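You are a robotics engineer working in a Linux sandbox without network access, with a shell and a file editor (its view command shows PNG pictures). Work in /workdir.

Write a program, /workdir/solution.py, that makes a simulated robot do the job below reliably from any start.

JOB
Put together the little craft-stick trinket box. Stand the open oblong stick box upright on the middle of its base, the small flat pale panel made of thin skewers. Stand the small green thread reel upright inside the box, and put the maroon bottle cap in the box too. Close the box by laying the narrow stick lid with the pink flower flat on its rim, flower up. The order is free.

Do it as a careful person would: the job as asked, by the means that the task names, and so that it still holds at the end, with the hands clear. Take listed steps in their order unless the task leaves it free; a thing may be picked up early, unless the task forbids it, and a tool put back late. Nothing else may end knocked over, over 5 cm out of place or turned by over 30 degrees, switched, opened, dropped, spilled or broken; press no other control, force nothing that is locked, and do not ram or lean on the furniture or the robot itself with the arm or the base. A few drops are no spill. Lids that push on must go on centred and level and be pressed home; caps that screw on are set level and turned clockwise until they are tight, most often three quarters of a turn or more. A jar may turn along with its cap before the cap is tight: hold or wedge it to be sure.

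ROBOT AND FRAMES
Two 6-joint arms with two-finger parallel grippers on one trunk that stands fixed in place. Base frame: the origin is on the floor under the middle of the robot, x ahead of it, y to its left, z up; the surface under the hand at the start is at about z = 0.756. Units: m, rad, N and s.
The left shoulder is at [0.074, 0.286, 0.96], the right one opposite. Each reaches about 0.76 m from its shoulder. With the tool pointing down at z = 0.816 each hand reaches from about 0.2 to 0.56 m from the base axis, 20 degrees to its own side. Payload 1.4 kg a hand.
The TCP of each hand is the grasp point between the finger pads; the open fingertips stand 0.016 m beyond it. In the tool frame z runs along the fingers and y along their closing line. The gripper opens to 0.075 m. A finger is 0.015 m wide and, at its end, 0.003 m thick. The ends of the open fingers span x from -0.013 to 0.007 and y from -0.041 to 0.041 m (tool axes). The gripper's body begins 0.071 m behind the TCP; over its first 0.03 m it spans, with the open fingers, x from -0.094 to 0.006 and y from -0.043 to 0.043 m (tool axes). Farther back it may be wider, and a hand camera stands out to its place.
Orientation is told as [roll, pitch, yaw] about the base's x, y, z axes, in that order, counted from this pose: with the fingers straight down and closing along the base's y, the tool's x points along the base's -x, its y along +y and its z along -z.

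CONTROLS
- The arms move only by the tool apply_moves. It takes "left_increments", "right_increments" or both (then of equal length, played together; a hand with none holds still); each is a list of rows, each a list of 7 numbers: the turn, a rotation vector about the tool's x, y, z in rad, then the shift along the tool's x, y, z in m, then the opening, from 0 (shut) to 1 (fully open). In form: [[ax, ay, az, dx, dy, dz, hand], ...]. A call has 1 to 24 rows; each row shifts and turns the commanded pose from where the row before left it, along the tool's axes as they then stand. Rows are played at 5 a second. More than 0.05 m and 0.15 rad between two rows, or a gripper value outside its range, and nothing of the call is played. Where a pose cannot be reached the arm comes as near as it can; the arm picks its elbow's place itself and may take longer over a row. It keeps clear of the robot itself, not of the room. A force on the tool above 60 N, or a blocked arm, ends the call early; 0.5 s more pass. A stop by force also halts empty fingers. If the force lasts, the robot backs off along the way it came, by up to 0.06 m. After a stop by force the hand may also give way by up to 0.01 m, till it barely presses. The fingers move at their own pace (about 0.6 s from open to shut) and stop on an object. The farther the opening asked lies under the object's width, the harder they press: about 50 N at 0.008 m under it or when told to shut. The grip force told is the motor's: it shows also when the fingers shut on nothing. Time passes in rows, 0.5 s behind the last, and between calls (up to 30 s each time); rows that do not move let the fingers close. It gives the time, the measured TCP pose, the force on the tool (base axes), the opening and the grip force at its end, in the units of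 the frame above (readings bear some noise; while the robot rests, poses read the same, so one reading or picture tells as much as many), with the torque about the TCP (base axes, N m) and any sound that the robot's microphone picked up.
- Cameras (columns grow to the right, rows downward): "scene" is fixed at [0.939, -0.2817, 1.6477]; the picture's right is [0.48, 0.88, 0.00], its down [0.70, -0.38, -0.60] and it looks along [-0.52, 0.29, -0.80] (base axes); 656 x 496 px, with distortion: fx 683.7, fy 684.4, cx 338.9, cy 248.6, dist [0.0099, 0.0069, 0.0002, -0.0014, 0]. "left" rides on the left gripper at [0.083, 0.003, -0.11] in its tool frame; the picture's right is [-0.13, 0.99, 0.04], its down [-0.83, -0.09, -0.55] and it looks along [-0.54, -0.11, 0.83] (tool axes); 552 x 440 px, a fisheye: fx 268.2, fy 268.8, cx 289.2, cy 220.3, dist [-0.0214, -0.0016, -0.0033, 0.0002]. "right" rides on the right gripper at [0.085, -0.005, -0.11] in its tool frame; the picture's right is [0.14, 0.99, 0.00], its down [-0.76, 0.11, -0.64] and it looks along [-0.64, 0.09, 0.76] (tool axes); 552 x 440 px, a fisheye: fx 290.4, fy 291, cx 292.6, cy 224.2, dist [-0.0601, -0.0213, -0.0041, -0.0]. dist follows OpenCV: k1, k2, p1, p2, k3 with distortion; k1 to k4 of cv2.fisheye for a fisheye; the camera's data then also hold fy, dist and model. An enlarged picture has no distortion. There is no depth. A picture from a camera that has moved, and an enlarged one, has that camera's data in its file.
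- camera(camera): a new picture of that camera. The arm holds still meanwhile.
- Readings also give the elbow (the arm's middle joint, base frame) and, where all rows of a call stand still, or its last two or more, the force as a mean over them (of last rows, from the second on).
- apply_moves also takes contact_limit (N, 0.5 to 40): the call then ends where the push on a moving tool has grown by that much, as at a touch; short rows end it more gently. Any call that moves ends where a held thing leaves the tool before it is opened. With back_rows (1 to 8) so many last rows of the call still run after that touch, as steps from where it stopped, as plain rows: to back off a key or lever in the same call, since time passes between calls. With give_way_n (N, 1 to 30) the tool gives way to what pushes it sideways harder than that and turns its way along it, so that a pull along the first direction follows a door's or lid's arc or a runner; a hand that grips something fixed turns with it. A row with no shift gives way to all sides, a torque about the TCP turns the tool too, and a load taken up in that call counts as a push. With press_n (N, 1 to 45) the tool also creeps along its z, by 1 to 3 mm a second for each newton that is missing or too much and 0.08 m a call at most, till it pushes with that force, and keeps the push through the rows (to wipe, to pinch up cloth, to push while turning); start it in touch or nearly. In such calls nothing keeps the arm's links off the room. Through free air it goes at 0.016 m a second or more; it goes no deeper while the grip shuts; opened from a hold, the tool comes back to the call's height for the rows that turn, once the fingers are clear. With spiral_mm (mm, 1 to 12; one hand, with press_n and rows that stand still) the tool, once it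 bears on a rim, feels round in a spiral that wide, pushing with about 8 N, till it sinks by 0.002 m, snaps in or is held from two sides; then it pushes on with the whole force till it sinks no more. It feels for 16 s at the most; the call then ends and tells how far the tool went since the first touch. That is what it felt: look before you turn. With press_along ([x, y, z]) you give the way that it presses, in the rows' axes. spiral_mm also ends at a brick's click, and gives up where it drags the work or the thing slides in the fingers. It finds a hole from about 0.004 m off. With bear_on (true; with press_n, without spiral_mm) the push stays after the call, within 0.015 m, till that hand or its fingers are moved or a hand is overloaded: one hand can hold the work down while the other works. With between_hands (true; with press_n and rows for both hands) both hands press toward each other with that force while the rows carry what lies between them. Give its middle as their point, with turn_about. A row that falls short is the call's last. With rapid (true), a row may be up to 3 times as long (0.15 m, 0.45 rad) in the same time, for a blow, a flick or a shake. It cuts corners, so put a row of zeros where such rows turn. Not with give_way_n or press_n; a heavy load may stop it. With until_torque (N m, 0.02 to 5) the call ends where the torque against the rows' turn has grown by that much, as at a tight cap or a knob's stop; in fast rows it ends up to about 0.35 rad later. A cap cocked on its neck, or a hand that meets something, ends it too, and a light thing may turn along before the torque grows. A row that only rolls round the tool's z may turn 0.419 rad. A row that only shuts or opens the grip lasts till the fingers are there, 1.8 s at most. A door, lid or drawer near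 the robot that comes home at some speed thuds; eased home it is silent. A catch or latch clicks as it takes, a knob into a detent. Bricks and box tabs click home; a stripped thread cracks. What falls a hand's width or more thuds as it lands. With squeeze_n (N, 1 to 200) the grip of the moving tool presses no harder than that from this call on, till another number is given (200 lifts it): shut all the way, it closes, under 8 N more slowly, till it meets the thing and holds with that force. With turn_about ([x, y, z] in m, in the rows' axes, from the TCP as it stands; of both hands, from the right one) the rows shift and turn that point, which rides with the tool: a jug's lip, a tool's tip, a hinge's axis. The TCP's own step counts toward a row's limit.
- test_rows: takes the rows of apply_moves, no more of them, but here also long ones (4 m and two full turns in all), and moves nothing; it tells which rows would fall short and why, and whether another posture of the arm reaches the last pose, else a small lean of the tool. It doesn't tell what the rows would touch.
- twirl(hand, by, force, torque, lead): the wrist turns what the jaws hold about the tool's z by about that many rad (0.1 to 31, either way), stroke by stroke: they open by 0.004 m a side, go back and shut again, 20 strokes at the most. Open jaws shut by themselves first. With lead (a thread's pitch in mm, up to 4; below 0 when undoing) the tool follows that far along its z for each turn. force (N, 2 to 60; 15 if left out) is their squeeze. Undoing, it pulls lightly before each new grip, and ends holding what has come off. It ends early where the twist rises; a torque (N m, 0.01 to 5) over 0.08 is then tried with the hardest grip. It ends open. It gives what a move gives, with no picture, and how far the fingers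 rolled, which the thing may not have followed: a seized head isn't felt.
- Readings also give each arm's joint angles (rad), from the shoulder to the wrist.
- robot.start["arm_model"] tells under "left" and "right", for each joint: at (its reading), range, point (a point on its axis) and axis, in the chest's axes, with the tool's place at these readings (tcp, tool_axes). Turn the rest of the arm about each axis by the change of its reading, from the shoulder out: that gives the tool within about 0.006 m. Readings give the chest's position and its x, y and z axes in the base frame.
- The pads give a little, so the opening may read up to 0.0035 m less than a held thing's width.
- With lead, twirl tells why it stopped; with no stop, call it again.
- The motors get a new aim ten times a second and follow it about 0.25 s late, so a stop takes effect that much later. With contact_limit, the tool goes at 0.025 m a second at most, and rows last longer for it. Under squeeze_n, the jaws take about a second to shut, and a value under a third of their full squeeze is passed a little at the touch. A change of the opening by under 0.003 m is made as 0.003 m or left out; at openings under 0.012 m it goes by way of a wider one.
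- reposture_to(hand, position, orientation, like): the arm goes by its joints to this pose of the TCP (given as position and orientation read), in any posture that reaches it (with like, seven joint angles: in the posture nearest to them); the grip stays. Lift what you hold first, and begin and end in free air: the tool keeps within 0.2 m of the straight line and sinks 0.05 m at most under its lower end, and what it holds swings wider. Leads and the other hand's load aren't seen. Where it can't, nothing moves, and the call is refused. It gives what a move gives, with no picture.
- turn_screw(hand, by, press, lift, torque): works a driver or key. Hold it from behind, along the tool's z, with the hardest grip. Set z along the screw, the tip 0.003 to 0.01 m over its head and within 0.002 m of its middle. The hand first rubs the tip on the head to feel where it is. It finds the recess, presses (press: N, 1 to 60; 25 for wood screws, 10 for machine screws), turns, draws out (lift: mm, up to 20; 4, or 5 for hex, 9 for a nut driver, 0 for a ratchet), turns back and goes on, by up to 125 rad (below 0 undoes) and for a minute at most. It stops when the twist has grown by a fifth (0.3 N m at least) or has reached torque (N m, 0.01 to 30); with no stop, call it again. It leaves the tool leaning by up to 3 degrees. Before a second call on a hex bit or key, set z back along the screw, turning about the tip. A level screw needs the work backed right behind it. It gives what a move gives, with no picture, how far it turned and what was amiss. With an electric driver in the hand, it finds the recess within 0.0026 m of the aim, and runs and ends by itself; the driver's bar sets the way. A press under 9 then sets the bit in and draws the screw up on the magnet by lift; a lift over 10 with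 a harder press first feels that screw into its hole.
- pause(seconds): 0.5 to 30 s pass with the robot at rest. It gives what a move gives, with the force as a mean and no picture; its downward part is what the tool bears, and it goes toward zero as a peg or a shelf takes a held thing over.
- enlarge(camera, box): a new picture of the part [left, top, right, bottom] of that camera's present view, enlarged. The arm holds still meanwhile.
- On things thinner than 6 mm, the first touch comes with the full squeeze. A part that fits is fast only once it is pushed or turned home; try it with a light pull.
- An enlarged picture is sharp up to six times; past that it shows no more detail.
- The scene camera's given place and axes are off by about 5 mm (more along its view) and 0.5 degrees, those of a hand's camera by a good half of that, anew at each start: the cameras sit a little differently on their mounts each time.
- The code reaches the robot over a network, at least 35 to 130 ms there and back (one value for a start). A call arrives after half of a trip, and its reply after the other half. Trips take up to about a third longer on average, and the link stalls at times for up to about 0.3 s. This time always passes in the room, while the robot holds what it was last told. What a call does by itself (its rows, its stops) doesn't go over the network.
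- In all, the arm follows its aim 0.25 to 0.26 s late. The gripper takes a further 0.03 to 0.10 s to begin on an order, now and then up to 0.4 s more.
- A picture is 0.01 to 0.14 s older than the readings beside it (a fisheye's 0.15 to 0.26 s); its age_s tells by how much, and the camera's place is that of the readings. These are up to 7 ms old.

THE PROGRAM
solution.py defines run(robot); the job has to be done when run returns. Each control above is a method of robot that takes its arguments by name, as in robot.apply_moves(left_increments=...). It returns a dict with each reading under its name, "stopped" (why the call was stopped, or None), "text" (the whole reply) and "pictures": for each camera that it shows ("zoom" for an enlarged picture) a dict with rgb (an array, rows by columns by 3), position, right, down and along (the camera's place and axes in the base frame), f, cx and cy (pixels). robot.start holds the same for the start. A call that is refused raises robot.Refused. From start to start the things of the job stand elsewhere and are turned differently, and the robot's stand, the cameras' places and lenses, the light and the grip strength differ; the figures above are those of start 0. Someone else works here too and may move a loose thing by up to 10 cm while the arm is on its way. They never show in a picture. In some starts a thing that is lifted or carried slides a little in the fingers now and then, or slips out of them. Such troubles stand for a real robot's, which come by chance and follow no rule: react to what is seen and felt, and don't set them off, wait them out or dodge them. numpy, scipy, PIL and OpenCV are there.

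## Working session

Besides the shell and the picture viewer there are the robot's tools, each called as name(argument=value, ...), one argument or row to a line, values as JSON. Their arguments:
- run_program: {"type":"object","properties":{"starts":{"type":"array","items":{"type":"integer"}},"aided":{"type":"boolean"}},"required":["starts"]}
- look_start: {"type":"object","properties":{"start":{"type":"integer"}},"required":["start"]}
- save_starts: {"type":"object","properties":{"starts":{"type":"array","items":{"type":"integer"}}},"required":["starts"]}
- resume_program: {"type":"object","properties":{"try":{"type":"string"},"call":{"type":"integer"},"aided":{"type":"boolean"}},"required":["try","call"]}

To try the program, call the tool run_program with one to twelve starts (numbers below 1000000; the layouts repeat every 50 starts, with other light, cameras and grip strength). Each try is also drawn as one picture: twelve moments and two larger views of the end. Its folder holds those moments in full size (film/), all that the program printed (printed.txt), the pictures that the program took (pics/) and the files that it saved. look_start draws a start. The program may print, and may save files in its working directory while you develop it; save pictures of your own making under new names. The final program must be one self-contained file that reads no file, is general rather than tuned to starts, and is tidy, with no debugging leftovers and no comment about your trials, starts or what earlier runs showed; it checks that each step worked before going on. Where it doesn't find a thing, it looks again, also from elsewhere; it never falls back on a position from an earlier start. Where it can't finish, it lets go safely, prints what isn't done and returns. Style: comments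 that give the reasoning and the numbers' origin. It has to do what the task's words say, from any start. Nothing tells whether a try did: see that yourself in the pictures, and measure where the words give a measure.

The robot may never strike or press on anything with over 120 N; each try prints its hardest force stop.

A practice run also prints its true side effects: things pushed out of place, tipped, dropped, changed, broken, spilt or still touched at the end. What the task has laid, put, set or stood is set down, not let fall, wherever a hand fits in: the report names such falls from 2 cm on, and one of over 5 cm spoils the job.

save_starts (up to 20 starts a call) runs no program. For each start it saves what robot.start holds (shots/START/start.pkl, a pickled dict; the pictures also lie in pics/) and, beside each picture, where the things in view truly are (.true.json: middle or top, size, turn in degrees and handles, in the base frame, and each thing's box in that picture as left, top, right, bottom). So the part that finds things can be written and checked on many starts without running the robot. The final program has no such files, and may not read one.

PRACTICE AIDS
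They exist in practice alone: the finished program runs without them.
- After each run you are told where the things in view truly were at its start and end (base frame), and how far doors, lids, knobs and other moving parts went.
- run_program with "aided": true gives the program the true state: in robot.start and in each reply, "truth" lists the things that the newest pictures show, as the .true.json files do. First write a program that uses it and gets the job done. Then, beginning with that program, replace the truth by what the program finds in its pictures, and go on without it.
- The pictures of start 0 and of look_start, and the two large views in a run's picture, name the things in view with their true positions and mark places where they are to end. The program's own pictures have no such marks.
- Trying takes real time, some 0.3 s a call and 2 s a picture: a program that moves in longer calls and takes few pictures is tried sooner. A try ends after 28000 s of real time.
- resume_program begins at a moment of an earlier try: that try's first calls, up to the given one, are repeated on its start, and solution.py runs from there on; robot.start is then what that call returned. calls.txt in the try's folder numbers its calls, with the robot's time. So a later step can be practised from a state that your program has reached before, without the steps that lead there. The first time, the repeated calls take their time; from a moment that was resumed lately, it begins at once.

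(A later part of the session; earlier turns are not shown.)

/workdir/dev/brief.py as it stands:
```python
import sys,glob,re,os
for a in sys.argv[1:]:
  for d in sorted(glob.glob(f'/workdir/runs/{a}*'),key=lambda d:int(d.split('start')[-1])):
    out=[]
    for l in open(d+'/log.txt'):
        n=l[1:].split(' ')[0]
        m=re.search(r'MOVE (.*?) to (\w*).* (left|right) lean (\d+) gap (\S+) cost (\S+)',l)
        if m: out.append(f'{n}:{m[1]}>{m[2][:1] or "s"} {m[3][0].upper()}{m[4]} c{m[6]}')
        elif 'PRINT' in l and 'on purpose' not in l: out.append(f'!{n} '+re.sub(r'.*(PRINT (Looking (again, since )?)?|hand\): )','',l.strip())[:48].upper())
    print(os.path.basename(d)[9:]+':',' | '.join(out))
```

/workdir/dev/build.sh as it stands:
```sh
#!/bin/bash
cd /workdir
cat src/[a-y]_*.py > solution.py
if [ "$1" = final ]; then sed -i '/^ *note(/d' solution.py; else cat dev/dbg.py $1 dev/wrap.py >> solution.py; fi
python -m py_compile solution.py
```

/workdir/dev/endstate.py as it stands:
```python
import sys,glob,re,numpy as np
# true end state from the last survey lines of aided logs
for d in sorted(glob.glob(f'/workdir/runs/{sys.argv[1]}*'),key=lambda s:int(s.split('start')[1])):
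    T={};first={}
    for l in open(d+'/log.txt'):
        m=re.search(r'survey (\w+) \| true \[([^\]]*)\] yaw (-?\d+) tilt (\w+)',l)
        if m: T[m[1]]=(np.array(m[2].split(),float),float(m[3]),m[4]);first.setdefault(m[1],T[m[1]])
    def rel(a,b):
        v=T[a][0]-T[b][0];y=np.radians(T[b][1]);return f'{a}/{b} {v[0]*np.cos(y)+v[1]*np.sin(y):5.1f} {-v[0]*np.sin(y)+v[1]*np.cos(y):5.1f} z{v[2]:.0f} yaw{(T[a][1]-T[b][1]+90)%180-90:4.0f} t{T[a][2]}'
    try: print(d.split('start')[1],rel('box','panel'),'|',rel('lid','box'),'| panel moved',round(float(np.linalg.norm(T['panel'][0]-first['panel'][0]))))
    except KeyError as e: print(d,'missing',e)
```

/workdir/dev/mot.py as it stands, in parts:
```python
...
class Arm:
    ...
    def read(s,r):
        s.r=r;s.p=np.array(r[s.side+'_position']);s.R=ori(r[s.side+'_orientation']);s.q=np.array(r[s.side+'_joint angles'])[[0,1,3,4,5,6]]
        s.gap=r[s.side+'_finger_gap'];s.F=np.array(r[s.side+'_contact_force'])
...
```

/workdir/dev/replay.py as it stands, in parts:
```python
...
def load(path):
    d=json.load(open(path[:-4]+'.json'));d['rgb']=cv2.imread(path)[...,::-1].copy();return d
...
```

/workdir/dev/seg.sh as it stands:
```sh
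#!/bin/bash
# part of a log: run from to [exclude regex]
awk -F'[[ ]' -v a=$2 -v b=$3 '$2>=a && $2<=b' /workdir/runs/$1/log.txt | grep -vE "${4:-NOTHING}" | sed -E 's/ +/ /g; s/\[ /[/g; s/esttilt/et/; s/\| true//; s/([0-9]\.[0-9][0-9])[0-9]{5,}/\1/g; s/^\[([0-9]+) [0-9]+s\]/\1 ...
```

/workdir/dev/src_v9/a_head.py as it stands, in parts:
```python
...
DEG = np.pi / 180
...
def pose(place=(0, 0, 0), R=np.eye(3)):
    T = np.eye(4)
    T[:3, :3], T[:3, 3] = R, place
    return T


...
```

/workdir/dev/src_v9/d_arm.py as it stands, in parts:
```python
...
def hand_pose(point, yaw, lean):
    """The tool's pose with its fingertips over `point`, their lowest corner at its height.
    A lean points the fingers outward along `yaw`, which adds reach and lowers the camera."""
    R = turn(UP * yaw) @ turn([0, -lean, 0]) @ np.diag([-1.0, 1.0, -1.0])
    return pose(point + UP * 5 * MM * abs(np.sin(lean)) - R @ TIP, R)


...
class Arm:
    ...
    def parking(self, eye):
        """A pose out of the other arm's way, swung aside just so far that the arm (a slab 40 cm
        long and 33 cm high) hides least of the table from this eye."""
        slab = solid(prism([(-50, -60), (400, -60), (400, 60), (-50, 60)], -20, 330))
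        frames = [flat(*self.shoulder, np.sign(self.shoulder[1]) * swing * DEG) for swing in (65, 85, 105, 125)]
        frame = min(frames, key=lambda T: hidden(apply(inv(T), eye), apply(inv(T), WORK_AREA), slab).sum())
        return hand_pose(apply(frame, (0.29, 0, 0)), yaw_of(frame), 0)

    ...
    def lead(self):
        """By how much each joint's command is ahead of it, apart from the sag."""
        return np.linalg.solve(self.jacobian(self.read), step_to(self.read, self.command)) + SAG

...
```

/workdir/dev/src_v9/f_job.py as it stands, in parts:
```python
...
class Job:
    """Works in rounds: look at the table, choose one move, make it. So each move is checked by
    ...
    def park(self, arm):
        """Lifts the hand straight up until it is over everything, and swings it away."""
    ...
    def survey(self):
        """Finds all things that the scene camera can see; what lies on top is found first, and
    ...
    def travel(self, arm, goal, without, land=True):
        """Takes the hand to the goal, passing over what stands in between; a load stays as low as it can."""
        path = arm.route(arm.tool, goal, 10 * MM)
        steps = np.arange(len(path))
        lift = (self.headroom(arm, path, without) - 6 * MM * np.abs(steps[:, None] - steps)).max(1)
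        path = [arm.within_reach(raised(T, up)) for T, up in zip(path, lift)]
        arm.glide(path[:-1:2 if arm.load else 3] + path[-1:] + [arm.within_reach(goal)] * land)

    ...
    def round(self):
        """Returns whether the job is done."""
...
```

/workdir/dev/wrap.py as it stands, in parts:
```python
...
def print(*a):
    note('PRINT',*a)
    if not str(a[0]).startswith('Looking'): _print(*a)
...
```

run_program(
  starts=[172,203,204,205,206,207,208,209,210,211,212,213],
  aided=true,
)

```text
start 172: the program ran to its end; ended at 332 s after 411 calls; force stops 0; side effects: none; picture: runs/044_start172/film.png
truly, at the start (base frame, m): stick box middle [0.446, -0.333, 0.786], turned 20.0 degrees; middle of the skewer panel, across the skewers top [0.458, -0.11, 0.771], turned -141.0 degrees; green thread reel middle [0.508, 0.017, 0.774], turned -152.0 degrees; stick box top [0.447, -0.336, 0.773], turned 24.0 degrees; maroon bottle cap middle [0.323, 0.007, 0.77], turned 106.0 degrees; flower lid middle [0.33, -0.223, 0.777], turned 83.0 degrees; peg lever middle [0.368, -0.023, 0.774], turned to -0.0 degrees (shut 0.0, open 16.0); clamping peg middle [0.368, -0.016, 0.767], turned -96.0 degrees; skewer panel middle [0.458, -0.11, 0.767], turned -141.0 degrees; wood chip middle [0.638, -0.321, 0.842], turned -121.0 degrees
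truly, at the end (base frame, m): stick box middle [0.457, -0.107, 0.793], turned 123.0 degrees; green thread reel middle [0.445, -0.088, 0.79], turned 155.0 degrees; stick box top [0.459, -0.105, 0.78], turned 128.0 degrees; maroon bottle cap middle [0.471, -0.12, 0.786], turned 79.0 degrees; flower lid middle [0.457, -0.103, 0.829], turned 133.0 degrees; purple tape piece middle [0.333, -0.924, 0.768], turned -101.0 degrees
truly, parts that move: peg lever turns from 0 (shut) to 16 (open) degrees: -0 at the start, -0 to -0 on the way, -0 at the end; bead box lid turns from 0 (shut) to 150 (open) degrees: -0 at the start, -0 to -0 on the way, -0 at the end
The trinket box is put together.

start 203: the program ran to its end; ended at 423 s after 520 calls; force stops 0; side effects: none; picture: runs/044_start203/film.png
truly, at the start (base frame, m): stick box middle [0.598, -0.145, 0.787], turned -128.0 degrees; middle of the skewer panel, across the skewers top [0.489, -0.009, 0.772], turned -13.0 degrees; green thread reel middle [0.493, 0.164, 0.775], turned 42.0 degrees; stick box top [0.596, -0.144, 0.774], turned -124.0 degrees; maroon bottle cap middle [0.399, 0.294, 0.771], turned -178.0 degrees; flower lid middle [0.482, -0.222, 0.778], turned 77.0 degrees; peg lever middle [0.447, 0.095, 0.775], turned to -0.0 degrees (shut 0.0, open 16.0); clamping peg middle [0.447, 0.102, 0.768], turned -84.0 degrees; skewer panel middle [0.489, -0.009, 0.768], turned -13.0 degrees; pen stand with a star middle [0.698, 0.184, 0.806], turned -125.0 degrees
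truly, at the end (base frame, m): stick box middle [0.491, -0.018, 0.794], turned -109.0 degrees; middle of the skewer panel, across the skewers top [0.489, -0.009, 0.772], turned -13.0 degrees; green thread reel middle [0.482, -0.038, 0.791], turned 42.0 degrees; stick box top [0.488, -0.017, 0.781], turned -105.0 degrees; flower lid middle [0.491, -0.017, 0.83], turned 79.0 degrees
truly, parts that move: peg lever turns from 0 (shut) to 16 (open) degrees: -0 at the start, -0 to -0 on the way, -0 at the end
The trinket box is put together.

start 204: the program ran to its end; ended at 278 s after 404 calls; force stops 0; side effects: none; picture: runs/044_start204/film.png
truly, at the start (base frame, m): stick box middle [0.487, -0.128, 0.791], turned -106.0 degrees; middle of the skewer panel, across the skewers top [0.52, 0.02, 0.775], turned -62.0 degrees; green thread reel middle [0.498, 0.162, 0.778], turned 26.0 degrees; stick box top [0.484, -0.128, 0.777], turned -102.0 degrees; maroon bottle cap middle [0.456, 0.346, 0.774], turned 108.0 degrees; flower lid middle [0.339, -0.171, 0.781], turned -13.0 degrees; peg lever middle [0.366, 0.105, 0.779], turned to -0.0 degrees (shut 0.0, open 16.0); clamping peg middle [0.366, 0.111, 0.772], turned -85.0 degrees; skewer panel middle [0.52, 0.02, 0.772], turned -62.0 degrees; pen stand with a star middle [0.662, 0.129, 0.81], turned -142.0 degrees
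truly, at the end (base frame, m): stick box middle [0.519, 0.018, 0.798], turned -158.0 degrees; green thread reel middle [0.497, 0.011, 0.794], turned 54.0 degrees; stick box top [0.518, 0.02, 0.784], turned -154.0 degrees; maroon bottle cap middle [0.537, 0.026, 0.79], turned 64.0 degrees; flower lid middle [0.52, 0.017, 0.833], turned 30.0 degrees; cotton rag middle [0.388, 0.708, 0.769], its own corners [[0.22, 0.813, 0.77], [0.276, 0.559, 0.77], [0.537, 0.609, 0.769], [0.482, 0.863, 0.77]], 100% lying open
truly, parts that move: peg lever turns from 0 (shut) to 16 (open) degrees: -0 at the start, -0 to -0 on the way, -0 at the end
The trinket box is put together.

start 205: the program ran to its end; ended at 273 s after 348 calls; force stops 0; side effects: none; picture: runs/044_start205/film.png
truly, at the start (base frame, m): stick box middle [0.587, -0.24, 0.787], turned 121.0 degrees; middle of the skewer panel, across the skewers top [0.448, -0.091, 0.771], turned 155.0 degrees; green thread reel middle [0.49, 0.132, 0.774], turned 167.0 degrees; stick box top [0.589, -0.238, 0.773], turned 125.0 degrees; maroon bottle cap middle [0.559, 0.258, 0.77], turned 99.0 degrees; flower lid middle [0.398, -0.248, 0.777], turned -179.0 degrees; skewer panel middle [0.448, -0.091, 0.768], turned 155.0 degrees; peg lever middle [0.509, 0.046, 0.775], turned to -0.0 degrees (shut 0.0, open 16.0); clamping peg middle [0.508, 0.052, 0.767], turned -88.0 degrees
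truly, at the end (base frame, m): stick box middle [0.454, -0.09, 0.794], turned -120.0 degrees; middle of the skewer panel, across the skewers top [0.448, -0.091, 0.771], turned 155.0 degrees; green thread reel middle [0.443, -0.11, 0.79], turned -177.0 degrees; stick box top [0.451, -0.089, 0.78], turned -116.0 degrees; maroon bottle cap middle [0.458, -0.072, 0.786], turned 103.0 degrees; flower lid middle [0.451, -0.089, 0.829], turned -111.0 degrees
truly, parts that move: peg lever turns from 0 (shut) to 16 (open) degrees: -0 at the start, -0 to -0 on the way, -0 at the end
The trinket box is put together.

start 206: the program ran to its end; ended at 379 s after 482 calls; force stops 0; side effects: none; picture: runs/044_start206/film.png
truly, at the start (base frame, m): stick box middle [0.618, -0.288, 0.778], turned 180.0 degrees; middle of the skewer panel, across the skewers top [0.623, -0.153, 0.763], turned -15.0 degrees; green thread reel middle [0.579, 0.116, 0.765], turned 5.0 degrees; stick box top [0.618, -0.285, 0.765], turned -176.0 degrees; maroon bottle cap middle [0.437, 0.201, 0.761], turned -153.0 degrees; flower lid middle [0.424, -0.189, 0.769], turned 12.0 degrees; peg lever middle [0.487, 0.051, 0.766], turned to -0.0 degrees (shut 0.0, open 16.0); clamping peg middle [0.487, 0.057, 0.759], turned -90.0 degrees
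truly, at the end (base frame, m): stick box middle [0.625, -0.151, 0.785], turned 69.0 degrees; middle of the skewer panel, across the skewers top [0.623, -0.152, 0.763], turned -15.0 degrees; green thread reel middle [0.636, -0.131, 0.782], turned -104.0 degrees; stick box top [0.628, -0.152, 0.772], turned 73.0 degrees; maroon bottle cap middle [0.618, -0.17, 0.778], turned 19.0 degrees; flower lid middle [0.626, -0.153, 0.821], turned -103.0 degrees; cotton rag middle [0.518, 0.705, 0.756], its own corners [[0.36, 0.824, 0.757], [0.394, 0.566, 0.758], [0.658, 0.594, 0.756], [0.625, 0.851, 0.758]], 100% lying open
truly, parts that move: peg lever turns from 0 (shut) to 16 (open) degrees: -0 at the start, -0 to -0 on the way, -0 at the end
The trinket box is put together.

start 207: the program ran to its end; ended at 326 s after 395 calls; force stops 0; side effects: none; picture: runs/044_start207/film.png
truly, at the start (base frame, m): stick box middle [0.498, -0.201, 0.774], turned -61.0 degrees; middle of the skewer panel, across the skewers top [0.513, -0.01, 0.758], turned 139.0 degrees; green thread reel middle [0.552, 0.2, 0.761], turned -28.0 degrees; stick box top [0.496, -0.202, 0.76], turned -57.0 degrees; maroon bottle cap middle [0.548, 0.324, 0.757], turned -65.0 degrees; flower lid middle [0.369, -0.16, 0.764], turned 112.0 degrees; peg lever middle [0.432, 0.097, 0.762], turned to -0.0 degrees (shut 0.0, open 16.0); clamping peg middle [0.433, 0.103, 0.755], turned -97.0 degrees; skewer panel middle [0.513, -0.01, 0.755], turned 139.0 degrees
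truly, at the end (base frame, m): stick box middle [0.517, -0.001, 0.781], turned 44.0 degrees; middle of the skewer panel, across the skewers top [0.513, -0.01, 0.758], turned 139.0 degrees; green thread reel middle [0.529, 0.01, 0.777], turned -19.0 degrees; stick box top [0.519, -0.003, 0.767], turned 49.0 degrees; maroon bottle cap middle [0.504, -0.016, 0.773], turned -138.0 degrees; flower lid middle [0.52, -0.003, 0.817], turned 54.0 degrees
truly, parts that move: peg lever turns from 0 (shut) to 16 (open) degrees: -0 at the start, -0 to -0 on the way, -0 at the end
The trinket box is put together.

start 208: the program ran to its end; ended at 317 s after 396 calls; force stops 0; side effects: none; picture: runs/044_start208/film.png
truly, at the start (base frame, m): stick box middle [0.492, -0.031, 0.78], turned 7.0 degrees; middle of the skewer panel, across the skewers top [0.5, 0.082, 0.765], turned -81.0 degrees; green thread reel middle [0.515, 0.272, 0.768], turned 75.0 degrees; stick box top [0.493, -0.033, 0.767], turned 12.0 degrees; maroon bottle cap middle [0.475, 0.33, 0.764], turned 24.0 degrees; flower lid middle [0.344, -0.008, 0.771], turned -76.0 degrees; peg lever middle [0.347, 0.242, 0.768], turned to -0.0 degrees (shut 0.0, open 16.0); clamping peg middle [0.346, 0.249, 0.761], turned -84.0 degrees; skewer panel middle [0.5, 0.082, 0.761], turned -81.0 degrees; pen stand with a star middle [0.642, 0.213, 0.799], turned -136.0 degrees; braided stick pot middle [0.738, 0.275, 0.884], turned -74.0 degrees
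truly, at the end (base frame, m): stick box middle [0.497, 0.085, 0.787], turned 2.0 degrees; middle of the skewer panel, across the skewers top [0.5, 0.082, 0.765], turned -81.0 degrees; green thread reel middle [0.516, 0.084, 0.784], turned 81.0 degrees; stick box top [0.497, 0.083, 0.774], turned 6.0 degrees; maroon bottle cap middle [0.478, 0.081, 0.78], turned -160.0 degrees; flower lid middle [0.497, 0.085, 0.823], turned -170.0 degrees; peg lever middle [0.347, 0.242, 0.768], turned to -0.0 degrees (shut 0.0, open 16.0); clamping peg middle [0.346, 0.249, 0.761], turned -84.0 degrees
truly, parts that move: peg lever turns from 0 (shut) to 16 (open) degrees: -0 at the start, -0 to -0 on the way, -0 at the end
The trinket box is put together.

start 209: the program ran to its end; ended at 389 s after 469 calls; force stops 0; side effects: none; picture: runs/044_start209/film.png
truly, at the start (base frame, m): stick box middle [0.572, -0.24, 0.778], turned 108.0 degrees; middle of the skewer panel, across the skewers top [0.577, -0.046, 0.763], turned -167.0 degrees; green thread reel middle [0.618, 0.102, 0.766], turned -42.0 degrees; maroon bottle cap middle [0.424, 0.109, 0.762], turned -67.0 degrees; flower lid middle [0.378, -0.23, 0.769], turned 148.0 degrees; peg lever middle [0.503, -0.001, 0.767], turned to -0.0 degrees (shut 0.0, open 16.0); clamping peg middle [0.503, 0.005, 0.759], turned -95.0 degrees; skewer panel middle [0.577, -0.046, 0.759], turned -167.0 degrees
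truly, at the end (base frame, m): stick box middle [0.575, -0.048, 0.785], turned 97.0 degrees; middle of the skewer panel, across the skewers top [0.577, -0.046, 0.763], turned -167.0 degrees; green thread reel middle [0.574, -0.025, 0.782], turned -108.0 degrees; stick box top [0.577, -0.047, 0.772], turned 101.0 degrees; maroon bottle cap middle [0.582, -0.066, 0.778], turned -51.0 degrees; flower lid middle [0.583, -0.046, 0.821], turned 105.0 degrees
truly, parts that move: peg lever turns from 0 (shut) to 16 (open) degrees: -0 at the start, -0 to -0 on the way, -0 at the end
The trinket box is put together.

start 210: the program ran to its end; ended at 374 s after 447 calls; force stops 0; side effects: none; picture: runs/044_start210/film.png
truly, at the start (base frame, m): stick box middle [0.544, -0.258, 0.783], turned -176.0 degrees; middle of the skewer panel, across the skewers top [0.548, -0.118, 0.768], turned -56.0 degrees; green thread reel middle [0.511, -0.011, 0.771], turned 121.0 degrees; stick box top [0.543, -0.255, 0.77], turned -171.0 degrees; maroon bottle cap middle [0.531, 0.135, 0.767], turned 53.0 degrees; flower lid middle [0.394, -0.203, 0.774], turned -38.0 degrees; peg lever middle [0.466, -0.002, 0.771], turned to -0.0 degrees (shut 0.0, open 16.0); clamping peg middle [0.466, 0.005, 0.764], turned -94.0 degrees; skewer panel middle [0.548, -0.118, 0.764], turned -56.0 degrees; wood chip middle [0.656, -0.331, 0.839], turned -119.0 degrees
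truly, at the end (base frame, m): stick box middle [0.551, -0.122, 0.79], turned -154.0 degrees; middle of the skewer panel, across the skewers top [0.548, -0.118, 0.768], turned -56.0 degrees; green thread reel middle [0.53, -0.131, 0.787], turned 152.0 degrees; stick box top [0.55, -0.119, 0.777], turned -149.0 degrees; maroon bottle cap middle [0.568, -0.111, 0.783], turned -86.0 degrees; flower lid middle [0.546, -0.119, 0.826], turned -145.0 degrees; cotton rag middle [0.504, 0.651, 0.761], its own corners [[0.355, 0.782, 0.762], [0.37, 0.522, 0.763], [0.635, 0.53, 0.761], [0.622, 0.789, 0.763]], 100% lying open
truly, parts that move: peg lever turns from 0 (shut) to 16 (open) degrees: -0 at the start, -0 to -0 on the way, -0 at the end
The trinket box is put together.

start 211: the program ran to its end; ended at 426 s after 496 calls; force stops 0; side effects: none; picture: runs/044_start211/film.png
truly, at the start (base frame, m): stick box middle [0.574, -0.125, 0.78], turned -34.0 degrees; middle of the skewer panel, across the skewers top [0.524, 0.106, 0.765], turned 38.0 degrees; green thread reel middle [0.566, 0.31, 0.767], turned 74.0 degrees; stick box top [0.573, -0.127, 0.767], turned -30.0 degrees; maroon bottle cap middle [0.479, 0.264, 0.763], turned -140.0 degrees; flower lid middle [0.436, -0.099, 0.77], turned 150.0 degrees; peg lever middle [0.424, 0.165, 0.768], turned to -0.0 degrees (shut 0.0, open 16.0); clamping peg middle [0.423, 0.172, 0.761], turned -83.0 degrees; skewer panel middle [0.524, 0.106, 0.761], turned 38.0 degrees
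truly, at the end (base frame, m): stick box middle [0.523, 0.103, 0.787], turned 121.0 degrees; middle of the skewer panel, across the skewers top [0.524, 0.106, 0.765], turned 38.0 degrees; green thread reel middle [0.514, 0.123, 0.784], turned 21.0 degrees; stick box top [0.526, 0.105, 0.774], turned 125.0 degrees; maroon bottle cap middle [0.536, 0.089, 0.78], turned -108.0 degrees; flower lid middle [0.526, 0.108, 0.823], turned 131.0 degrees; cotton rag middle [0.431, 0.745, 0.758], its own corners [[0.26, 0.845, 0.759], [0.324, 0.593, 0.76], [0.583, 0.651, 0.758], [0.52, 0.903, 0.76]], 100% lying open
truly, parts that move: peg lever turns from 0 (shut) to 16 (open) degrees: -0 at the start, -0 to -0 on the way, -0 at the end
The trinket box is put together.

start 212: the program ran to its end; ended at 312 s after 384 calls; force stops 0; side effects: none; picture: runs/044_start212/film.png
truly, at the start (base frame, m): stick box middle [0.519, -0.016, 0.792], turned 49.0 degrees; middle of the skewer panel, across the skewers top [0.528, 0.133, 0.777], turned -94.0 degrees; green thread reel middle [0.479, 0.33, 0.78], turned -138.0 degrees; stick box top [0.522, -0.018, 0.779], turned 53.0 degrees; maroon bottle cap middle [0.336, 0.381, 0.776], turned -70.0 degrees; flower lid middle [0.403, 0.019, 0.783], turned -83.0 degrees; peg lever middle [0.41, 0.212, 0.781], turned to -0.0 degrees (shut 0.0, open 16.0); clamping peg middle [0.409, 0.218, 0.773], turned -85.0 degrees; skewer panel middle [0.528, 0.133, 0.773], turned -94.0 degrees
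truly, at the end (base frame, m): stick box middle [0.527, 0.137, 0.799], turned -10.0 degrees; middle of the skewer panel, across the skewers top [0.528, 0.133, 0.777], turned -94.0 degrees; green thread reel middle [0.546, 0.132, 0.796], turned -142.0 degrees; stick box top [0.526, 0.134, 0.786], turned -6.0 degrees; maroon bottle cap middle [0.506, 0.136, 0.792], turned 140.0 degrees; flower lid middle [0.527, 0.135, 0.835], turned 179.0 degrees
truly, parts that move: peg lever turns from 0 (shut) to 16 (open) degrees: -0 at the start, -0 to -0 on the way, -0 at the end
The trinket box is put together.

start 213: the program ran to its end; ended at 293 s after 354 calls; force stops 0; side effects: none; picture: runs/044_start213/film.png
truly, at the start (base frame, m): stick box middle [0.494, -0.257, 0.777], turned -66.0 degrees; middle of the skewer panel, across the skewers top [0.515, -0.118, 0.762], turned -105.0 degrees; green thread reel middle [0.529, 0.025, 0.765], turned 61.0 degrees; stick box top [0.492, -0.258, 0.764], turned -61.0 degrees; maroon bottle cap middle [0.522, 0.09, 0.761], turned -72.0 degrees; flower lid middle [0.347, -0.308, 0.768], turned -139.0 degrees; peg lever middle [0.475, -0.005, 0.765], turned to -0.0 degrees (shut 0.0, open 16.0); clamping peg middle [0.476, 0.001, 0.758], turned -95.0 degrees; skewer panel middle [0.515, -0.118, 0.758], turned -105.0 degrees
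truly, at the end (base frame, m): stick box middle [0.513, -0.114, 0.784], turned 159.0 degrees; green thread reel middle [0.495, -0.104, 0.781], turned 12.0 degrees; stick box top [0.513, -0.111, 0.771], turned 163.0 degrees; maroon bottle cap middle [0.531, -0.118, 0.777], turned -83.0 degrees; flower lid middle [0.512, -0.109, 0.82], turned 167.0 degrees; cotton rag middle [0.503, 0.649, 0.755], its own corners [[0.356, 0.782, 0.756], [0.366, 0.522, 0.757], [0.632, 0.526, 0.755], [0.623, 0.785, 0.757]], 100% lying open
truly, parts that move: peg lever turns from 0 (shut) to 16 (open) degrees: -0 at the start, -0 to -0 on the way, -0 at the end
The trinket box is put together.
```

```bash
cd /workdir; python dev/brief.py 044 | grep '!.*!' | cut -c1-400; python dev/endstate.py 044; python - <<'EOF'
import json
for t in json.load(open('/workdir/shots/172/pics/000_scene.true.json')) if isinstance(json.load(open('/workdir/shots/172/pics/000_scene.true.json')),list) else json.load(open('/workdir/shots/172/pics/000_scene.true.json'))['things']:
    if any(k in t['name'] for k in ('panel','stick box','lid')): print(t)
EOF
for r in 203 207; do grep -n "MOVE box to panel" runs/044_start$r/log.txt | cut -c1-100; done
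```

```text
172: 8:box>p R0 c9.7 | !12 THE BOX IS NOT WHERE IT WAS. | 21:box>p R10 c9.8 | 96:cap>b R20 c3.4 | 212:reel>b L30 c3.9 | 325:lid>b R10 c3.2 | !411 THE TRINKET BOX IS PUT TOGETHER.
203: 8:box>p R30 c13.2 | 76:cap>b L20 c2.9 | 206:reel>s L30 c6.7 | 277:reel>b R20 c3.6 | 391:lid>b R30 c3.6 | !402 THE LID IS NO LONGER AS IT WAS. | 422:lid>b R30 c3.6 | !520 THE TRINKET BOX IS PUT TOGETHER.
211: 8:box>s R30 c13.0 | 79:cap>b L20 c2.5 | 197:reel>b L20 c3.6 | 304:box>p L20 c2.5 | 383:lid>b L30 c4.4 | !393 THE LID IS NO LONGER AS IT WAS. | 414:lid>b R35 c6.3 | !496 THE TRINKET BOX IS PUT TOGETHER.
172 box/panel  -4.5   2.5 z7 yaw   1 t0 | lid/box   0.6   1.3 z45 yaw   1 t0 | panel moved 0
203 box/panel  -9.5  -2.7 z7 yaw   0 t0 | lid/box  -1.3   0.6 z45 yaw  -1 t0 | panel moved 0
204 box/panel  -3.2   0.3 z7 yaw   0 t0 | lid/box  -0.9   2.2 z45 yaw  -1 t0 | panel moved 0
205 box/panel  -2.2   2.0 z7 yaw   1 t0 | lid/box  -2.2   0.6 z45 yaw   0 t0 | panel moved 0
206 box/panel   3.0  -4.5 z7 yaw   0 t0 | lid/box  -2.0  -0.7 z46 yaw  -1 t0 | panel moved 1
207 box/panel -10.7  -1.7 z7 yaw   1 t0 | lid/box  -2.0   0.1 z45 yaw   1 t0 | panel moved 0
208 box/panel  -1.2   0.4 z7 yaw  -1 t0 | lid/box  -0.4   0.8 z45 yaw  -1 t0 | panel moved 0
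209 box/panel   0.1  -0.6 z7 yaw   0 t0 | lid/box  -2.1  -4.5 z45 yaw  -1 t0 | panel moved 0
210 box/panel  -0.8  -3.2 z7 yaw  -1 t0 | lid/box   0.3  -1.3 z45 yaw   0 t0 | panel moved 0
211 box/panel  -0.4  -0.4 z7 yaw   0 t0 | lid/box  -0.1  -1.6 z46 yaw   1 t0 | panel moved 0
212 box/panel   0.1   1.0 z7 yaw   1 t0 | lid/box  -0.1  -1.1 z45 yaw   0 t0 | panel moved 0
213 box/panel  -4.7   4.7 z7 yaw   1 t0 | lid/box  -0.1  -0.8 z45 yaw  -1 t0 | panel moved 0
{'name': 'stick box', 'centre': [0.446, -0.333, 0.786], 'size': [0.098, 0.071, 0.045], 'yaw': 20.0, 'tilt': 0, 'foot_top_z': [0.764, 0.809], 'box': [177, 285, 234, 359]}
{'name': 'middle of the skewer panel, across the skewers', 'top': [0.458, -0.11, 0.771], 'size': [0.12, 0.036], 'yaw': -141.0}
{'name': 'stick box', 'top': [0.447, -0.336, 0.773], 'size': [0.08, 0.048], 'yaw': 24.0}
{'name': 'flower lid', 'centre': [0.33, -0.223, 0.777], 'size': [0.104, 0.054, 0.026], 'yaw': 83.0, 'tilt': 0, 'foot_top_z': [0.764, 0.79], 'box': [282, 276, 350, 319]}
{'name': 'skewer panel', 'centre': [0.458, -0.11, 0.767], 'size': [0.088, 0.107, 0.007], 'yaw': -141.0, 'tilt': 0, 'foot_top_z': [0.764, 0.771], 'box': [309, 351, 410, 419]}
12:[8 7s] MOVE box to panel right lean 30 gap 0.075 cost 13.2 [ 6.3 -0.  45.4]
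13:[8 8s] MOVE box to panel right lean 30 gap 0.075 cost 14.2 [-6.3  0.  45.4]
```

```bash
cd /workdir; for r in 203 207; do grep -E "survey box|survey panel|MOVE|at seat" runs/044_start$r/log.txt | sed 's/| true//; s/tilt.*err/err/' | cut -c1-130 | awk '!/survey panel/ || !p++'; done; dev/seg.sh 044_start207 120 200 "fit |calibrate|hold" 170 | awk '/look box/{b=$0; sub(/.*\]  \[/,"[",b); sub(/err.*/,"",b)} /miss/{sub(/lead.*/,""); print $0, b}' | cut -c1-140 | tail -20
```

```text
[8 7s] survey panel  [488.4  -8.9 765. ] yaw 74 err [-8.6 -6.3 -5. ] esttilt 0.0
[8 7s] survey box  [ 595.3 -144.9  765. ] yaw -125 err [-6.  -2.8 -5. ] esttilt 0.0
[8 7s] MOVE box to panel right lean 30 gap 0.075 cost 13.2 [ 6.3 -0.  45.4]
[59 57s]   at seat [ 1.  -0.1  1.   0.6 -0.7 -0.5]  [486.4 -11.8 771. ] yaw -107 err [0.2 6.8 7.1] esttilt 0.8
[76 72s] survey box  [486.4 -11.8 772. ] yaw -106 err [-7.8 -3.  -5. ] esttilt 0.0
[76 72s] MOVE cap to box left lean 20 gap 0.016 cost 2.9 [ -3.6 -16.5  20.4]
[183 145s]   at seat [-1.9  1.5 -2.5 -1.7 -0.7 -0.8]  [494.   5. 777.] yaw 153 err [-5.7 -9.9 15.6] esttilt 3.8
[200 159s] survey box  [487.4 -15.8 772. ] yaw -107 err [-7.  -2.3 -5. ] esttilt 0.0
[206 170s] MOVE reel to [ 44. -12.] left lean 30 gap 0.048 cost 6.7 [-6.3  0.  30.4]
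[251 215s]   at seat [-0.8  0.8 -3.3 -0.7  0.2 -0.2]  [ 455. -105.  765.] yaw 28 err [ -5.7 -17.2  11.7] esttilt 2.4
[270 233s] survey box  [487.4 -15.8 772. ] yaw -107 err [-7.  -2.6 -5. ] esttilt 0.0
[277 244s] MOVE reel to box right lean 20 gap 0.048 cost 3.6 [-3.6  0.  30.4]
[359 291s]   at seat [ 0.6  0.8 -0.8  0.9 -3.2 -0.6]  [481. -38. 784.] yaw 42 err [-0.6  7.   5.3] esttilt 2.1
[383 307s] survey box  [487.4 -18.8 772. ] yaw -106 err [-7.  -2.1 -5. ] esttilt 0.0
[391 322s] MOVE lid to box right lean 30 gap 0.056 cost 3.6 [30.8 15.4 25.4]
[414 343s] survey box  [487.4 -18.8 772. ] yaw -106 err [-7.  -2.3 -5. ] esttilt 0.0
[422 356s] MOVE lid to box right lean 30 gap 0.056 cost 3.6 [28.7 15.  25.4]
[504 407s]   at seat [-0.9 -0.5 -2.2 -1.1  2.6 -1.2]  [487.3 -17.7 817. ] yaw 73 err [-2.3 10.2 11.2] esttilt 4.8
[520 421s] survey box  [488.4 -18.8 772. ] yaw -106 err [-7.9 -2.6 -5. ] esttilt 0.0
[8 8s] survey panel  [513.5 -10.4 751. ] yaw -134 err [ 1.7 -7.9  9. ] esttilt 0.0
[8 8s] survey box  [ 496.9 -203.5  751. ] yaw -58 err [-2.1 -3.9  9. ] esttilt 0.0
[8 8s] MOVE box to panel right lean 30 gap 0.075 cost 14.2 [-6.3  0.  45.4]
[68 67s]   at seat [-2.5 -1.2 -1.4 -0.1  1.3  0. ]  [520.7  -5.5 758. ] yaw 46 err [-6.2 -0.8  5.3] esttilt 0.8
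[84 81s] survey box  [520.7  -5.5 758. ] yaw 46 err [ -1.1 -11.1   9. ] esttilt 0.0
[84 81s] MOVE cap to box left lean 30 gap 0.016 cost 3.6 [-6.3 16.5 20.4]
[160 144s]   at seat [ 1.8 -1.1 -0.8  0.5 -2.3  1.3]  [505. -19. 770.] yaw -139 err [-0.1 -3.6  5.8] esttilt 4.6
[179 159s] survey box  [520.7  -5.5 758. ] yaw 46 err [ -1.  -11.1   9. ] esttilt 0.0
[189 169s] MOVE reel to box left lean 30 gap 0.048 cost 7.3 [-6.3  0.  30.4]
[266 230s]   at seat [ 1.5 -1.2  2.  -2.4 -0.7 -1. ]  [530.   8. 780.] yaw -21 err [-2.1 -5.1  4.7] esttilt 2.6
[291 246s] survey box  [519.7  -1.5 758. ] yaw 47 err [ -1.3 -11.5   9. ] esttilt 0.0
[302 260s] MOVE lid to box right lean 30 gap 0.058 cost 4.4 [-10.3   0.   17.4]
[375 309s]   at seat [ 0.6  0.2 -3.8 -1.2  1.2 -0.1]  [518.2  -2.9 805. ] yaw 48 err [-2.2 -0.2  4.5] esttilt 1.3
[395 323s] survey box  [519.7  -1.5 758. ] yaw 47 err [ -1.3 -11.1   9. ] esttilt 0.0
121 miss [0.7 3. -50.9 -0.2 -0. 0.4] press 0.1 stalls 0  [520.7 -5.5 758. ] yaw 46 tilt 0 
124 miss [-0.4 1.3 -48.9 -0.1 -0.3 0.3] press 2.7 stalls 0  [520.7 -5.5 758. ] yaw 46 tilt 0 
127 miss [0.5 0.6 -46.6 -0.3 -0.6 0.2] press 2.1 stalls 0  [520.7 -5.5 758. ] yaw 46 tilt 0 
130 miss [-0. 0.8 -41.5 -0.3 -0.7 0.3] press 2.6 stalls 0  [520.7 -5.5 758. ] yaw 46 tilt 0 
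133 miss [1.6 -0.8 -32.3 -0.8 -1.5 0.2] press -0.2 stalls 0  [520.7 -5.5 758. ] yaw 46 tilt 0 
136 miss [0.1 -0.1 -32.2 -0.8 -1.3 0.2] press 2.2 stalls 0  [520.7 -5.5 758. ] yaw 46 tilt 0 
139 miss [-1.7 0.7 -30.1 -0.6 -1. 0.5] press 3.1 stalls 0  [520.7 -5.5 758. ] yaw 46 tilt 0 
142 miss [-0.3 -0.5 -23.8 -0.9 -1.5 0.2] press 2.9 stalls 0  [520.7 -5.5 758. ] yaw 46 tilt 0 
145 miss [-0.8 -2.1 -16.3 -0.8 -1.5 0.3] press 1.1 stalls 0  [520.7 -5.5 758. ] yaw 46 tilt 0 
148 miss [-2.1 -2.9 -17. -0.3 -1.7 0.5] press 1.3 stalls 0  [520.7 -5.5 758. ] yaw 46 tilt 0 
151 miss [-1.3 -0.4 -16.7 0.4 -1.9 0.7] press 1.0 stalls 0  [520.7 -5.5 758. ] yaw 46 tilt 0 
154 miss [-0. 0.5 -11.5 0.5 -2.4 0.8] press 0.4 stalls 0  [520.7 -5.5 758. ] yaw 46 tilt 0 
157 miss [-1.2 0.6 -7.2 0.7 -1.9 1.1] press 2.4 stalls 0  [520.7 -5.5 758. ] yaw 46 tilt 0 
160 miss [1.8 -1.1 -0.8 0.5 -2.3 1.3] press 1.9 stalls 0  [520.7 -5.5 758. ] yaw 46 tilt 0 
198 miss [-3.7 9.6 -62.9 0.6 1.4 -0.2] press 0.9 stalls 0  [520.7 -5.5 758. ] yaw 46 tilt 0 
200 miss [1.1 3.7 -41.8 -0.5 -1. -0.2] press -0.0 stalls 0  [520.7 -5.5 758. ] yaw 46 tilt 0 
```

```bash
cd /workdir; dev/seg.sh 044_start207 30 70 "calibrate|fit box" 170 | sed 's/lead.*//' | cut -c1-130 | tail -48
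```

```text
38 search panel [(0.74, [0.0, 11.0]), (0.22, [30.0, -19.0]), (0.17, [69.0, -98.0])] #24
39 fit panel 0.0 0.83 [-2.6 -9.9 5.5 0.3 1.2 -0.6] #25
39 look panel [99. 2.1]  [513.5 -10.4 751. ] yaw -134 tilt 0 err [2.5 0.3 4.1] et 0.0
39 bias right [0.8 8.3 -4.9] shift [-1.6 0.8 3.6] False
39 seat cost 0.0 [0. 0. 7.] 0
41 hold box 64.4 -0.12  [571.7 -39.6 773. ] yaw 45 tilt 2 err [-6. -0.5 5.2] et 1.3
42 search panel [(0.61, [-4.0, 1.0]), (0.2, [34.0, 22.0]), (0.18, [149.0, 19.0])] #28
43 fit panel 0.0 0.9 [2.4 3.5 -0.7 -0.3 1. 1. ] #29
43 look panel [65.6 1.6]  [513.5 -10.4 751. ] yaw -134 tilt 0 err [1.8 5.6 2.9] et 0.0
43 bias right [0.1 13.5 -6.1] shift [-0.7 5.3 -1.2] False
43 seat cost 0.0 [0. 0. 7.] 0
45 hold box 64.4 -0.12  [518.7 -5.5 764. ] yaw 46 tilt 3 err [-6. 0.2 8.3] et 1.8
46 fit panel 0 0.82 [-2.4 -1.4 1.2 -0.3 0.4 -0.3] #32
46 look panel [34.4 1.5]  [513.5 -10.4 751. ] yaw -134 tilt 0 err [-0.7 4.1 4.1] et 0.0
47 hold box 64.4 -0.12  [518.7 -5.5 764. ] yaw 46 tilt 3 err [-6. 0.2 8.3] et 1.8
47 miss [0.1 -1. -10.2 0.4 -0.5 -0.4] press -3.6 stalls 0 
49 fit panel 0 0.88 [-0.2 -0.5 0.1 -0.1 -0.1 0.1] #35
49 look panel [34.4 1.5]  [513.5 -10.4 751. ] yaw -134 tilt 0 err [-0.9 3.7 4.2] et 0.0
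50 hold box 64.4 -0.12  [517.7 -6.5 759. ] yaw 46 tilt 3 err [-6. -0.1 7.2] et 1.2
50 miss [0.9 -0.1 -4. 0.3 0.1 0.4] press -0.9 stalls 0 
52 fit panel 0 0.79 [-0.2 0. -0. -0.1 0. 0. ] #38
52 fit panel 0.12 0.79 [-0.3 -0. -0.1 -0.1 0.1 0.1] #39
52 look panel [35.4 1.5]  [513.5 -10.4 751. ] yaw -134 tilt 0 err [-1.1 3.7 4.2] et 0.0
53 hold box 64.4 -0.12  [520.7 -5.5 759. ] yaw 46 tilt 2 err [-6.4 -0.3 6.6] et 0.7
53 miss [-1.7 -0.9 -3.4 0.1 0.8 0.1] press -0.2 stalls 1 
55 fit panel 0 0.78 [0. 0.4 0. -0.1 0. 0. ] #42
55 fit panel 0.12 0.82 [0. 0.3 0.2 -0.1 0. 0. ] #43
55 look panel [34.4 1.5]  [513.5 -10.4 751. ] yaw -134 tilt 0 err [-1.1 4.1 4.2] et 0.0
56 hold box 64.4 -0.12  [518.7 -7.5 758. ] yaw 46 tilt 2 err [-6.2 0.9 7. ] et 0.9
56 miss [0.1 -0.1 -2.8 0.4 0.4 -0. ] press 0.1 stalls 1 
58 fit panel 0 0.85 [0.1 -0.8 -0.2 0.1 -0.1 -0.1] #46
58 look panel [35.4 1.5]  [513.5 -10.4 751. ] yaw -134 tilt 0 err [-1. 3.3 4. ] et 0.0
59 hold box 64.4 -0.12  [519.7 -6.5 758. ] yaw 46 tilt 2 err [-5.7 -0.1 6.1] et 0.7
59 miss [-1.4 -0.2 -2.1 -0. 0.9 -0.1] press 0.4 stalls 2 
61 fit panel 0 0.82 [-0.5 0.5 0. -0.1 -0.1 -0.1] #49
61 look panel [35.4 1.5]  [513.5 -10.4 751. ] yaw -134 tilt 0 err [-1.5 3.8 4. ] et 0.0
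62 hold box 64.4 -0.12  [520.7 -5.5 758. ] yaw 46 tilt 1 err [-6. 0.7 5.6] et 1.0
62 miss [-2. -1.9 -1.6 -0.3 1.3 0.1] press 2.0 stalls 3 
64 fit panel 0 0.82 [0.1 -0.2 -0.1 -0.1 0. 0.1] #52
64 look panel [35.4 1.5]  [513.5 -10.4 751. ] yaw -134 tilt 0 err [-1.4 3.6 4. ] et 0.0
65 hold box 64.4 -0.12  [520.7 -5.5 758. ] yaw 46 tilt 1 err [-5.9 0.4 5.6] et 1.0
65 miss [-2.1 -1.6 -1.7 -0.4 1.4 0.3] press 1.6 stalls 4 
67 fit panel 0 0.94 [-0.1 -0.8 -0.1 -0.3 -0.3 -0. ] #55
67 look panel [35.4 1.5]  [513.5 -10.4 751. ] yaw -134 tilt 0 err [-1.5 2.9 3.9] et 0.0
68 hold box 64.4 -0.12  [520.7 -5.5 758. ] yaw 46 tilt 1 err [-6.2 -0.8 5.3] et 0.8
68 miss [-1.9 -0.4 -1.4 -0.1 1.3 0. ] press 2.2 stalls 5 
68 at seat [-2.5 -1.2 -1.4 -0.1 1.3 0. ]  [520.7 -5.5 758. ] yaw 46 tilt 1 err [-6.2 -0.8 5.3] et 0.8
69 opened 73.4 of 73.39
```

```bash
cd /workdir; for r in 033 034 037 038 041 044; do python dev/endstate.py $r > /tmp/es.txt 2>/dev/null; python dev/brief.py $r > /tmp/br.txt; python - <<'EOF'
import re
br={l.split(':')[0]:l for l in open('/tmp/br.txt')}
for l in open('/tmp/es.txt'):
    w=l.split()
    if len(w)<10 or 'PUT TOG' not in br[w[0]]: continue
    b=br[w[0]];m=list(re.finditer('box>p',b))[-1].start()
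    print(int(m<b.rfind('reel>b')),w[2],w[3],w[10],w[11])
EOF
done > /tmp/all.txt; python - <<'EOF'
import numpy as np
a=np.loadtxt('/tmp/all.txt')
for k in (0,1):
    s=a[a[:,0]==k][:,1:];print(k,len(s),s.mean(0).round(1),s.std(0).round(1),np.abs(s).max(0))
EOF
cat dev/endstate.py | head -20; grep -n "TN *=" -A3 dev/dbg.py | cut -c1-400
```

```text
0 40 [-1.3 -0.9 -0.9 -0.4] [2.4 2.1 1.7 1.9] [5.9 4.8 5.8 4.5]
1 27 [-3.3 -0.3 -1.1 -0.3] [3.4 2.6 0.8 1.7] [10.7  5.9  2.3  4.3]
import sys,glob,re,numpy as np
# true end state from the last survey lines of aided logs
for d in sorted(glob.glob(f'/workdir/runs/{sys.argv[1]}*'),key=lambda s:int(s.split('start')[1])):
    T={};first={}
    for l in open(d+'/log.txt'):
        m=re.search(r'survey (\w+) \| true \[([^\]]*)\] yaw (-?\d+) tilt (\w+)',l)
        if m: T[m[1]]=(np.array(m[2].split(),float),float(m[3]),m[4]);first.setdefault(m[1],T[m[1]])
    def rel(a,b):
        v=T[a][0]-T[b][0];y=np.radians(T[b][1]);return f'{a}/{b} {v[0]*np.cos(y)+v[1]*np.sin(y):5.1f} {-v[0]*np.sin(y)+v[1]*np.cos(y):5.1f} z{v[2]:.0f} yaw{(T[a][1]-T[b][1]+90)%180-90:4.0f} t{T[a][2]}'
    try: print(d.split('start')[1],rel('box','panel'),'|',rel('lid','box'),'| panel moved',round(float(np.linalg.norm(T['panel'][0]-first['panel'][0]))))
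    except KeyError as e: print(d,'missing',e)
2:TN={'stick box':('box',flat(.0016,-.0022,0,3*DEG)),'skewer panel':('panel',flat(-.0006,0,0,86.5*DEG)),'flower lid':('lid',flat(-.001,.0015,0,-6*DEG)),'green thread reel':('reel',np.eye(4)),'maroon bottle cap':('cap',np.eye(4)),'clamping peg':('peg',np.eye(4))}
3-def truths(L):
4-    return {TN[t['name']][0]:flat(*t['centre'][:2],t['foot_top_z'][0],t['yaw']*DEG)@TN[t['name']][1] for t in L if 'centre' in t and t['name'] in TN}
5-def overlay(pic,items,blockers=(),im=None):
```

```bash
cd /workdir; dev/seg.sh 044_start203 394 402 "calibrate|miss" 170 | cut -c1-120 | tail -18;  dev/seg.sh 044_start211 386 393 "calibrate|miss" 170 | cut -c1-120 | tail -18
```

```text
394 search lid [(0.9, [2.0, -7.0])] #275
395 fit lid 0.0 0.93 [-0.1 1.9 0.3 0.4 -0.1 -0.2] #276
395 look lid [77.3 0.9]  [480.3 -222.6 765. ] yaw 71 tilt 0 err [-0.8 3.5 8. ] et 0.0
395 bias right [7.4 10.7 13. ] shift [1.7 -5.6 0.6] False
398 fit lid 0 0.9 [0.3 -0. -0.3 0.1 -0. 0. ] #277
398 look lid [77.3 0.9]  [480.3 -222.6 765. ] yaw 71 tilt 0 err [-0.5 3.4 7.8] et 0.0
400 fit lid 0 0.0 [0. 0. 0. 0. 0. 0.] #278
400 fit lid 0.12 0.12 [11.6 -0.5 4. -0.1 -0. 0. ] #279
401 search lid [] #280
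402 fit lid 0.0 0.0 [0. 0. 0. 0. 0. 0.] #281
402 fit lid 0.15 0.0 [0. 0. 0. 0. 0. 0.] #282
402 PRINT Looking again, since the lid is no longer as it was.
386 fit lid 0.0 0.89 [-3.9 -1.8 5.6 -1.1 -2.3 -4.3] #275
386 look lid [85.5 1.2]  [436.1 -100.8 757. ] yaw 144 tilt 0 err [4.4 7.2 2.1] et 0.0
386 bias left [3.3 10.6 -0.9] shift [4.1 0.9 3.8] False
389 fit lid 0 0.87 [0. -0.3 0.1 -0.1 -0.1 -0.1] #276
389 look lid [85.5 1.2]  [436.1 -100.8 757. ] yaw 144 tilt 0 err [4.4 6.9 2.2] et 0.0
391 fit lid 0 0.0 [0. 0. 0. 0. 0. 0.] #277
391 fit lid 0.12 0.0 [0. 0. 0. 0. 0. 0.] #278
392 search lid [] #279
393 fit lid 0.0 0.0 [0. 0. 0. 0. 0. 0.] #280
393 fit lid 0.15 0.0 [0. 0. 0. 0. 0. 0.] #281
393 PRINT Looking again, since the lid is no longer as it was.
```

```bash
cd /workdir; for r in 203 211; do grep "survey lid" runs/044_start$r/log.txt | tail -3 | cut -c1-90; done; cat > /tmp/x.py <<'EOF'
MOST_PITCH=100*DEG
def run(robot):
    job=Job(robot);job.survey()
    for arm,z in zip(job.arms,(0.87,0.93)):
        T=hand_pose(np.array([0.55,arm.shoulder[1],z]),1.5*np.sign(-arm.shoulder[1]),20*DEG)
        for step in (lambda:job.travel(arm,T,()),lambda:job.park(arm)):
            try: step()
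            except Trouble as t: print(t)
        print(arm.read[:3,3]*1e3,arm.parking(job.scene.lens.pose[:3,3])[:3,3]*1e3,arm.lead()*1e3)
EOF
dev/build.sh /tmp/x.py
```

```text
[383 307s] survey lid | true [ 480.3 -222.6  765. ] yaw 71 tilt 0 err [-8.2 -7.2 -5. ] est
[414 343s] survey lid | true [ 528.3 -241.5  765. ] yaw 68 tilt 0 err [-7.4 -6.6 -5. ] est
[520 421s] survey lid | true [489.3 -17.7 817. ] yaw 73 tilt 0 err [-8.7 -6.9 -6.2] esttil
[375 322s] survey lid | true [ 436.1 -100.8  757. ] yaw 144 tilt 0 err [ 1.1 -3.4  3. ] es
[406 351s] survey lid | true [ 432.1 -189.8  757. ] yaw 144 tilt 0 err [ 0.3 -3.1  3. ] es
[496 424s] survey lid | true [525.5 106.3 810. ] yaw 125 tilt 0 err [ 1.3 -4.4  0.8] estti
```

run_program(
  starts=[172],
  aided=true,
)

```text
start 172: the program ran to its end; ended at 41 s after 18 calls; force stops 0; side effects: none; picture: runs/045_start172/film.png
truly, at the start (base frame, m): stick box middle [0.446, -0.333, 0.786], turned 20.0 degrees; middle of the skewer panel, across the skewers top [0.458, -0.11, 0.771], turned -141.0 degrees; green thread reel middle [0.508, 0.017, 0.774], turned -152.0 degrees; stick box top [0.447, -0.336, 0.773], turned 24.0 degrees; maroon bottle cap middle [0.323, 0.007, 0.77], turned 106.0 degrees; flower lid middle [0.33, -0.223, 0.777], turned 83.0 degrees; peg lever middle [0.368, -0.023, 0.774], turned to -0.0 degrees (shut 0.0, open 16.0); clamping peg middle [0.368, -0.016, 0.767], turned -96.0 degrees; skewer panel middle [0.458, -0.11, 0.767], turned -141.0 degrees; wood chip middle [0.638, -0.321, 0.842], turned -121.0 degrees
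truly, at the end (base frame, m): stick box middle [0.446, -0.333, 0.786], turned 20.0 degrees; middle of the skewer panel, across the skewers top [0.458, -0.11, 0.771], turned -141.0 degrees; green thread reel middle [0.508, 0.017, 0.774], turned -152.0 degrees; stick box top [0.447, -0.336, 0.773], turned 24.0 degrees; maroon bottle cap middle [0.323, 0.007, 0.77], turned 106.0 degrees; flower lid middle [0.33, -0.223, 0.777], turned 83.0 degrees; cotton rag middle [0.514, 0.665, 0.764], its own corners [[0.368, 0.8, 0.765], [0.376, 0.539, 0.766], [0.641, 0.54, 0.764], [0.635, 0.799, 0.766]], 100% lying open; purple tape piece middle [0.333, -0.924, 0.768], turned -101.0 degrees
truly, parts that move: peg lever turns from 0 (shut) to 16 (open) degrees: -0 at the start, -0 to -0 on the way, -0 at the end
[180.9 564.1 983.4] [183.4 564.5 975.9] [ -4.3  11.5   8.   -0.  -10.   -2.2]
[ 178.3 -566.   980.9] [ 183.4 -564.7  975.9] [16.   3.1  7.3  1.8 15.2 13.9]
```

```bash
cd /workdir; grep -E "TEXT|PRINT" runs/045_start172/log.txt | cut -c1-150
```

```text
[11 21s] TEXT clock: 21.2 []
[12 26s] PRINT [180.9 564.1 983.4] [183.4 564.5 975.9] [ -4.3  11.5   8.   -0.  -10.   -2.2]
[14 33s] TEXT clock: 32.6 []
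[15 33s] TEXT clock: 33.4 []
[16 34s] TEXT clock: 34.2 []
[17 36s] TEXT clock: 35.5 []
[18 41s] PRINT [ 178.3 -566.   980.9] [ 183.4 -564.7  975.9] [16.   3.1  7.3  1.8 15.2 13.9]
```

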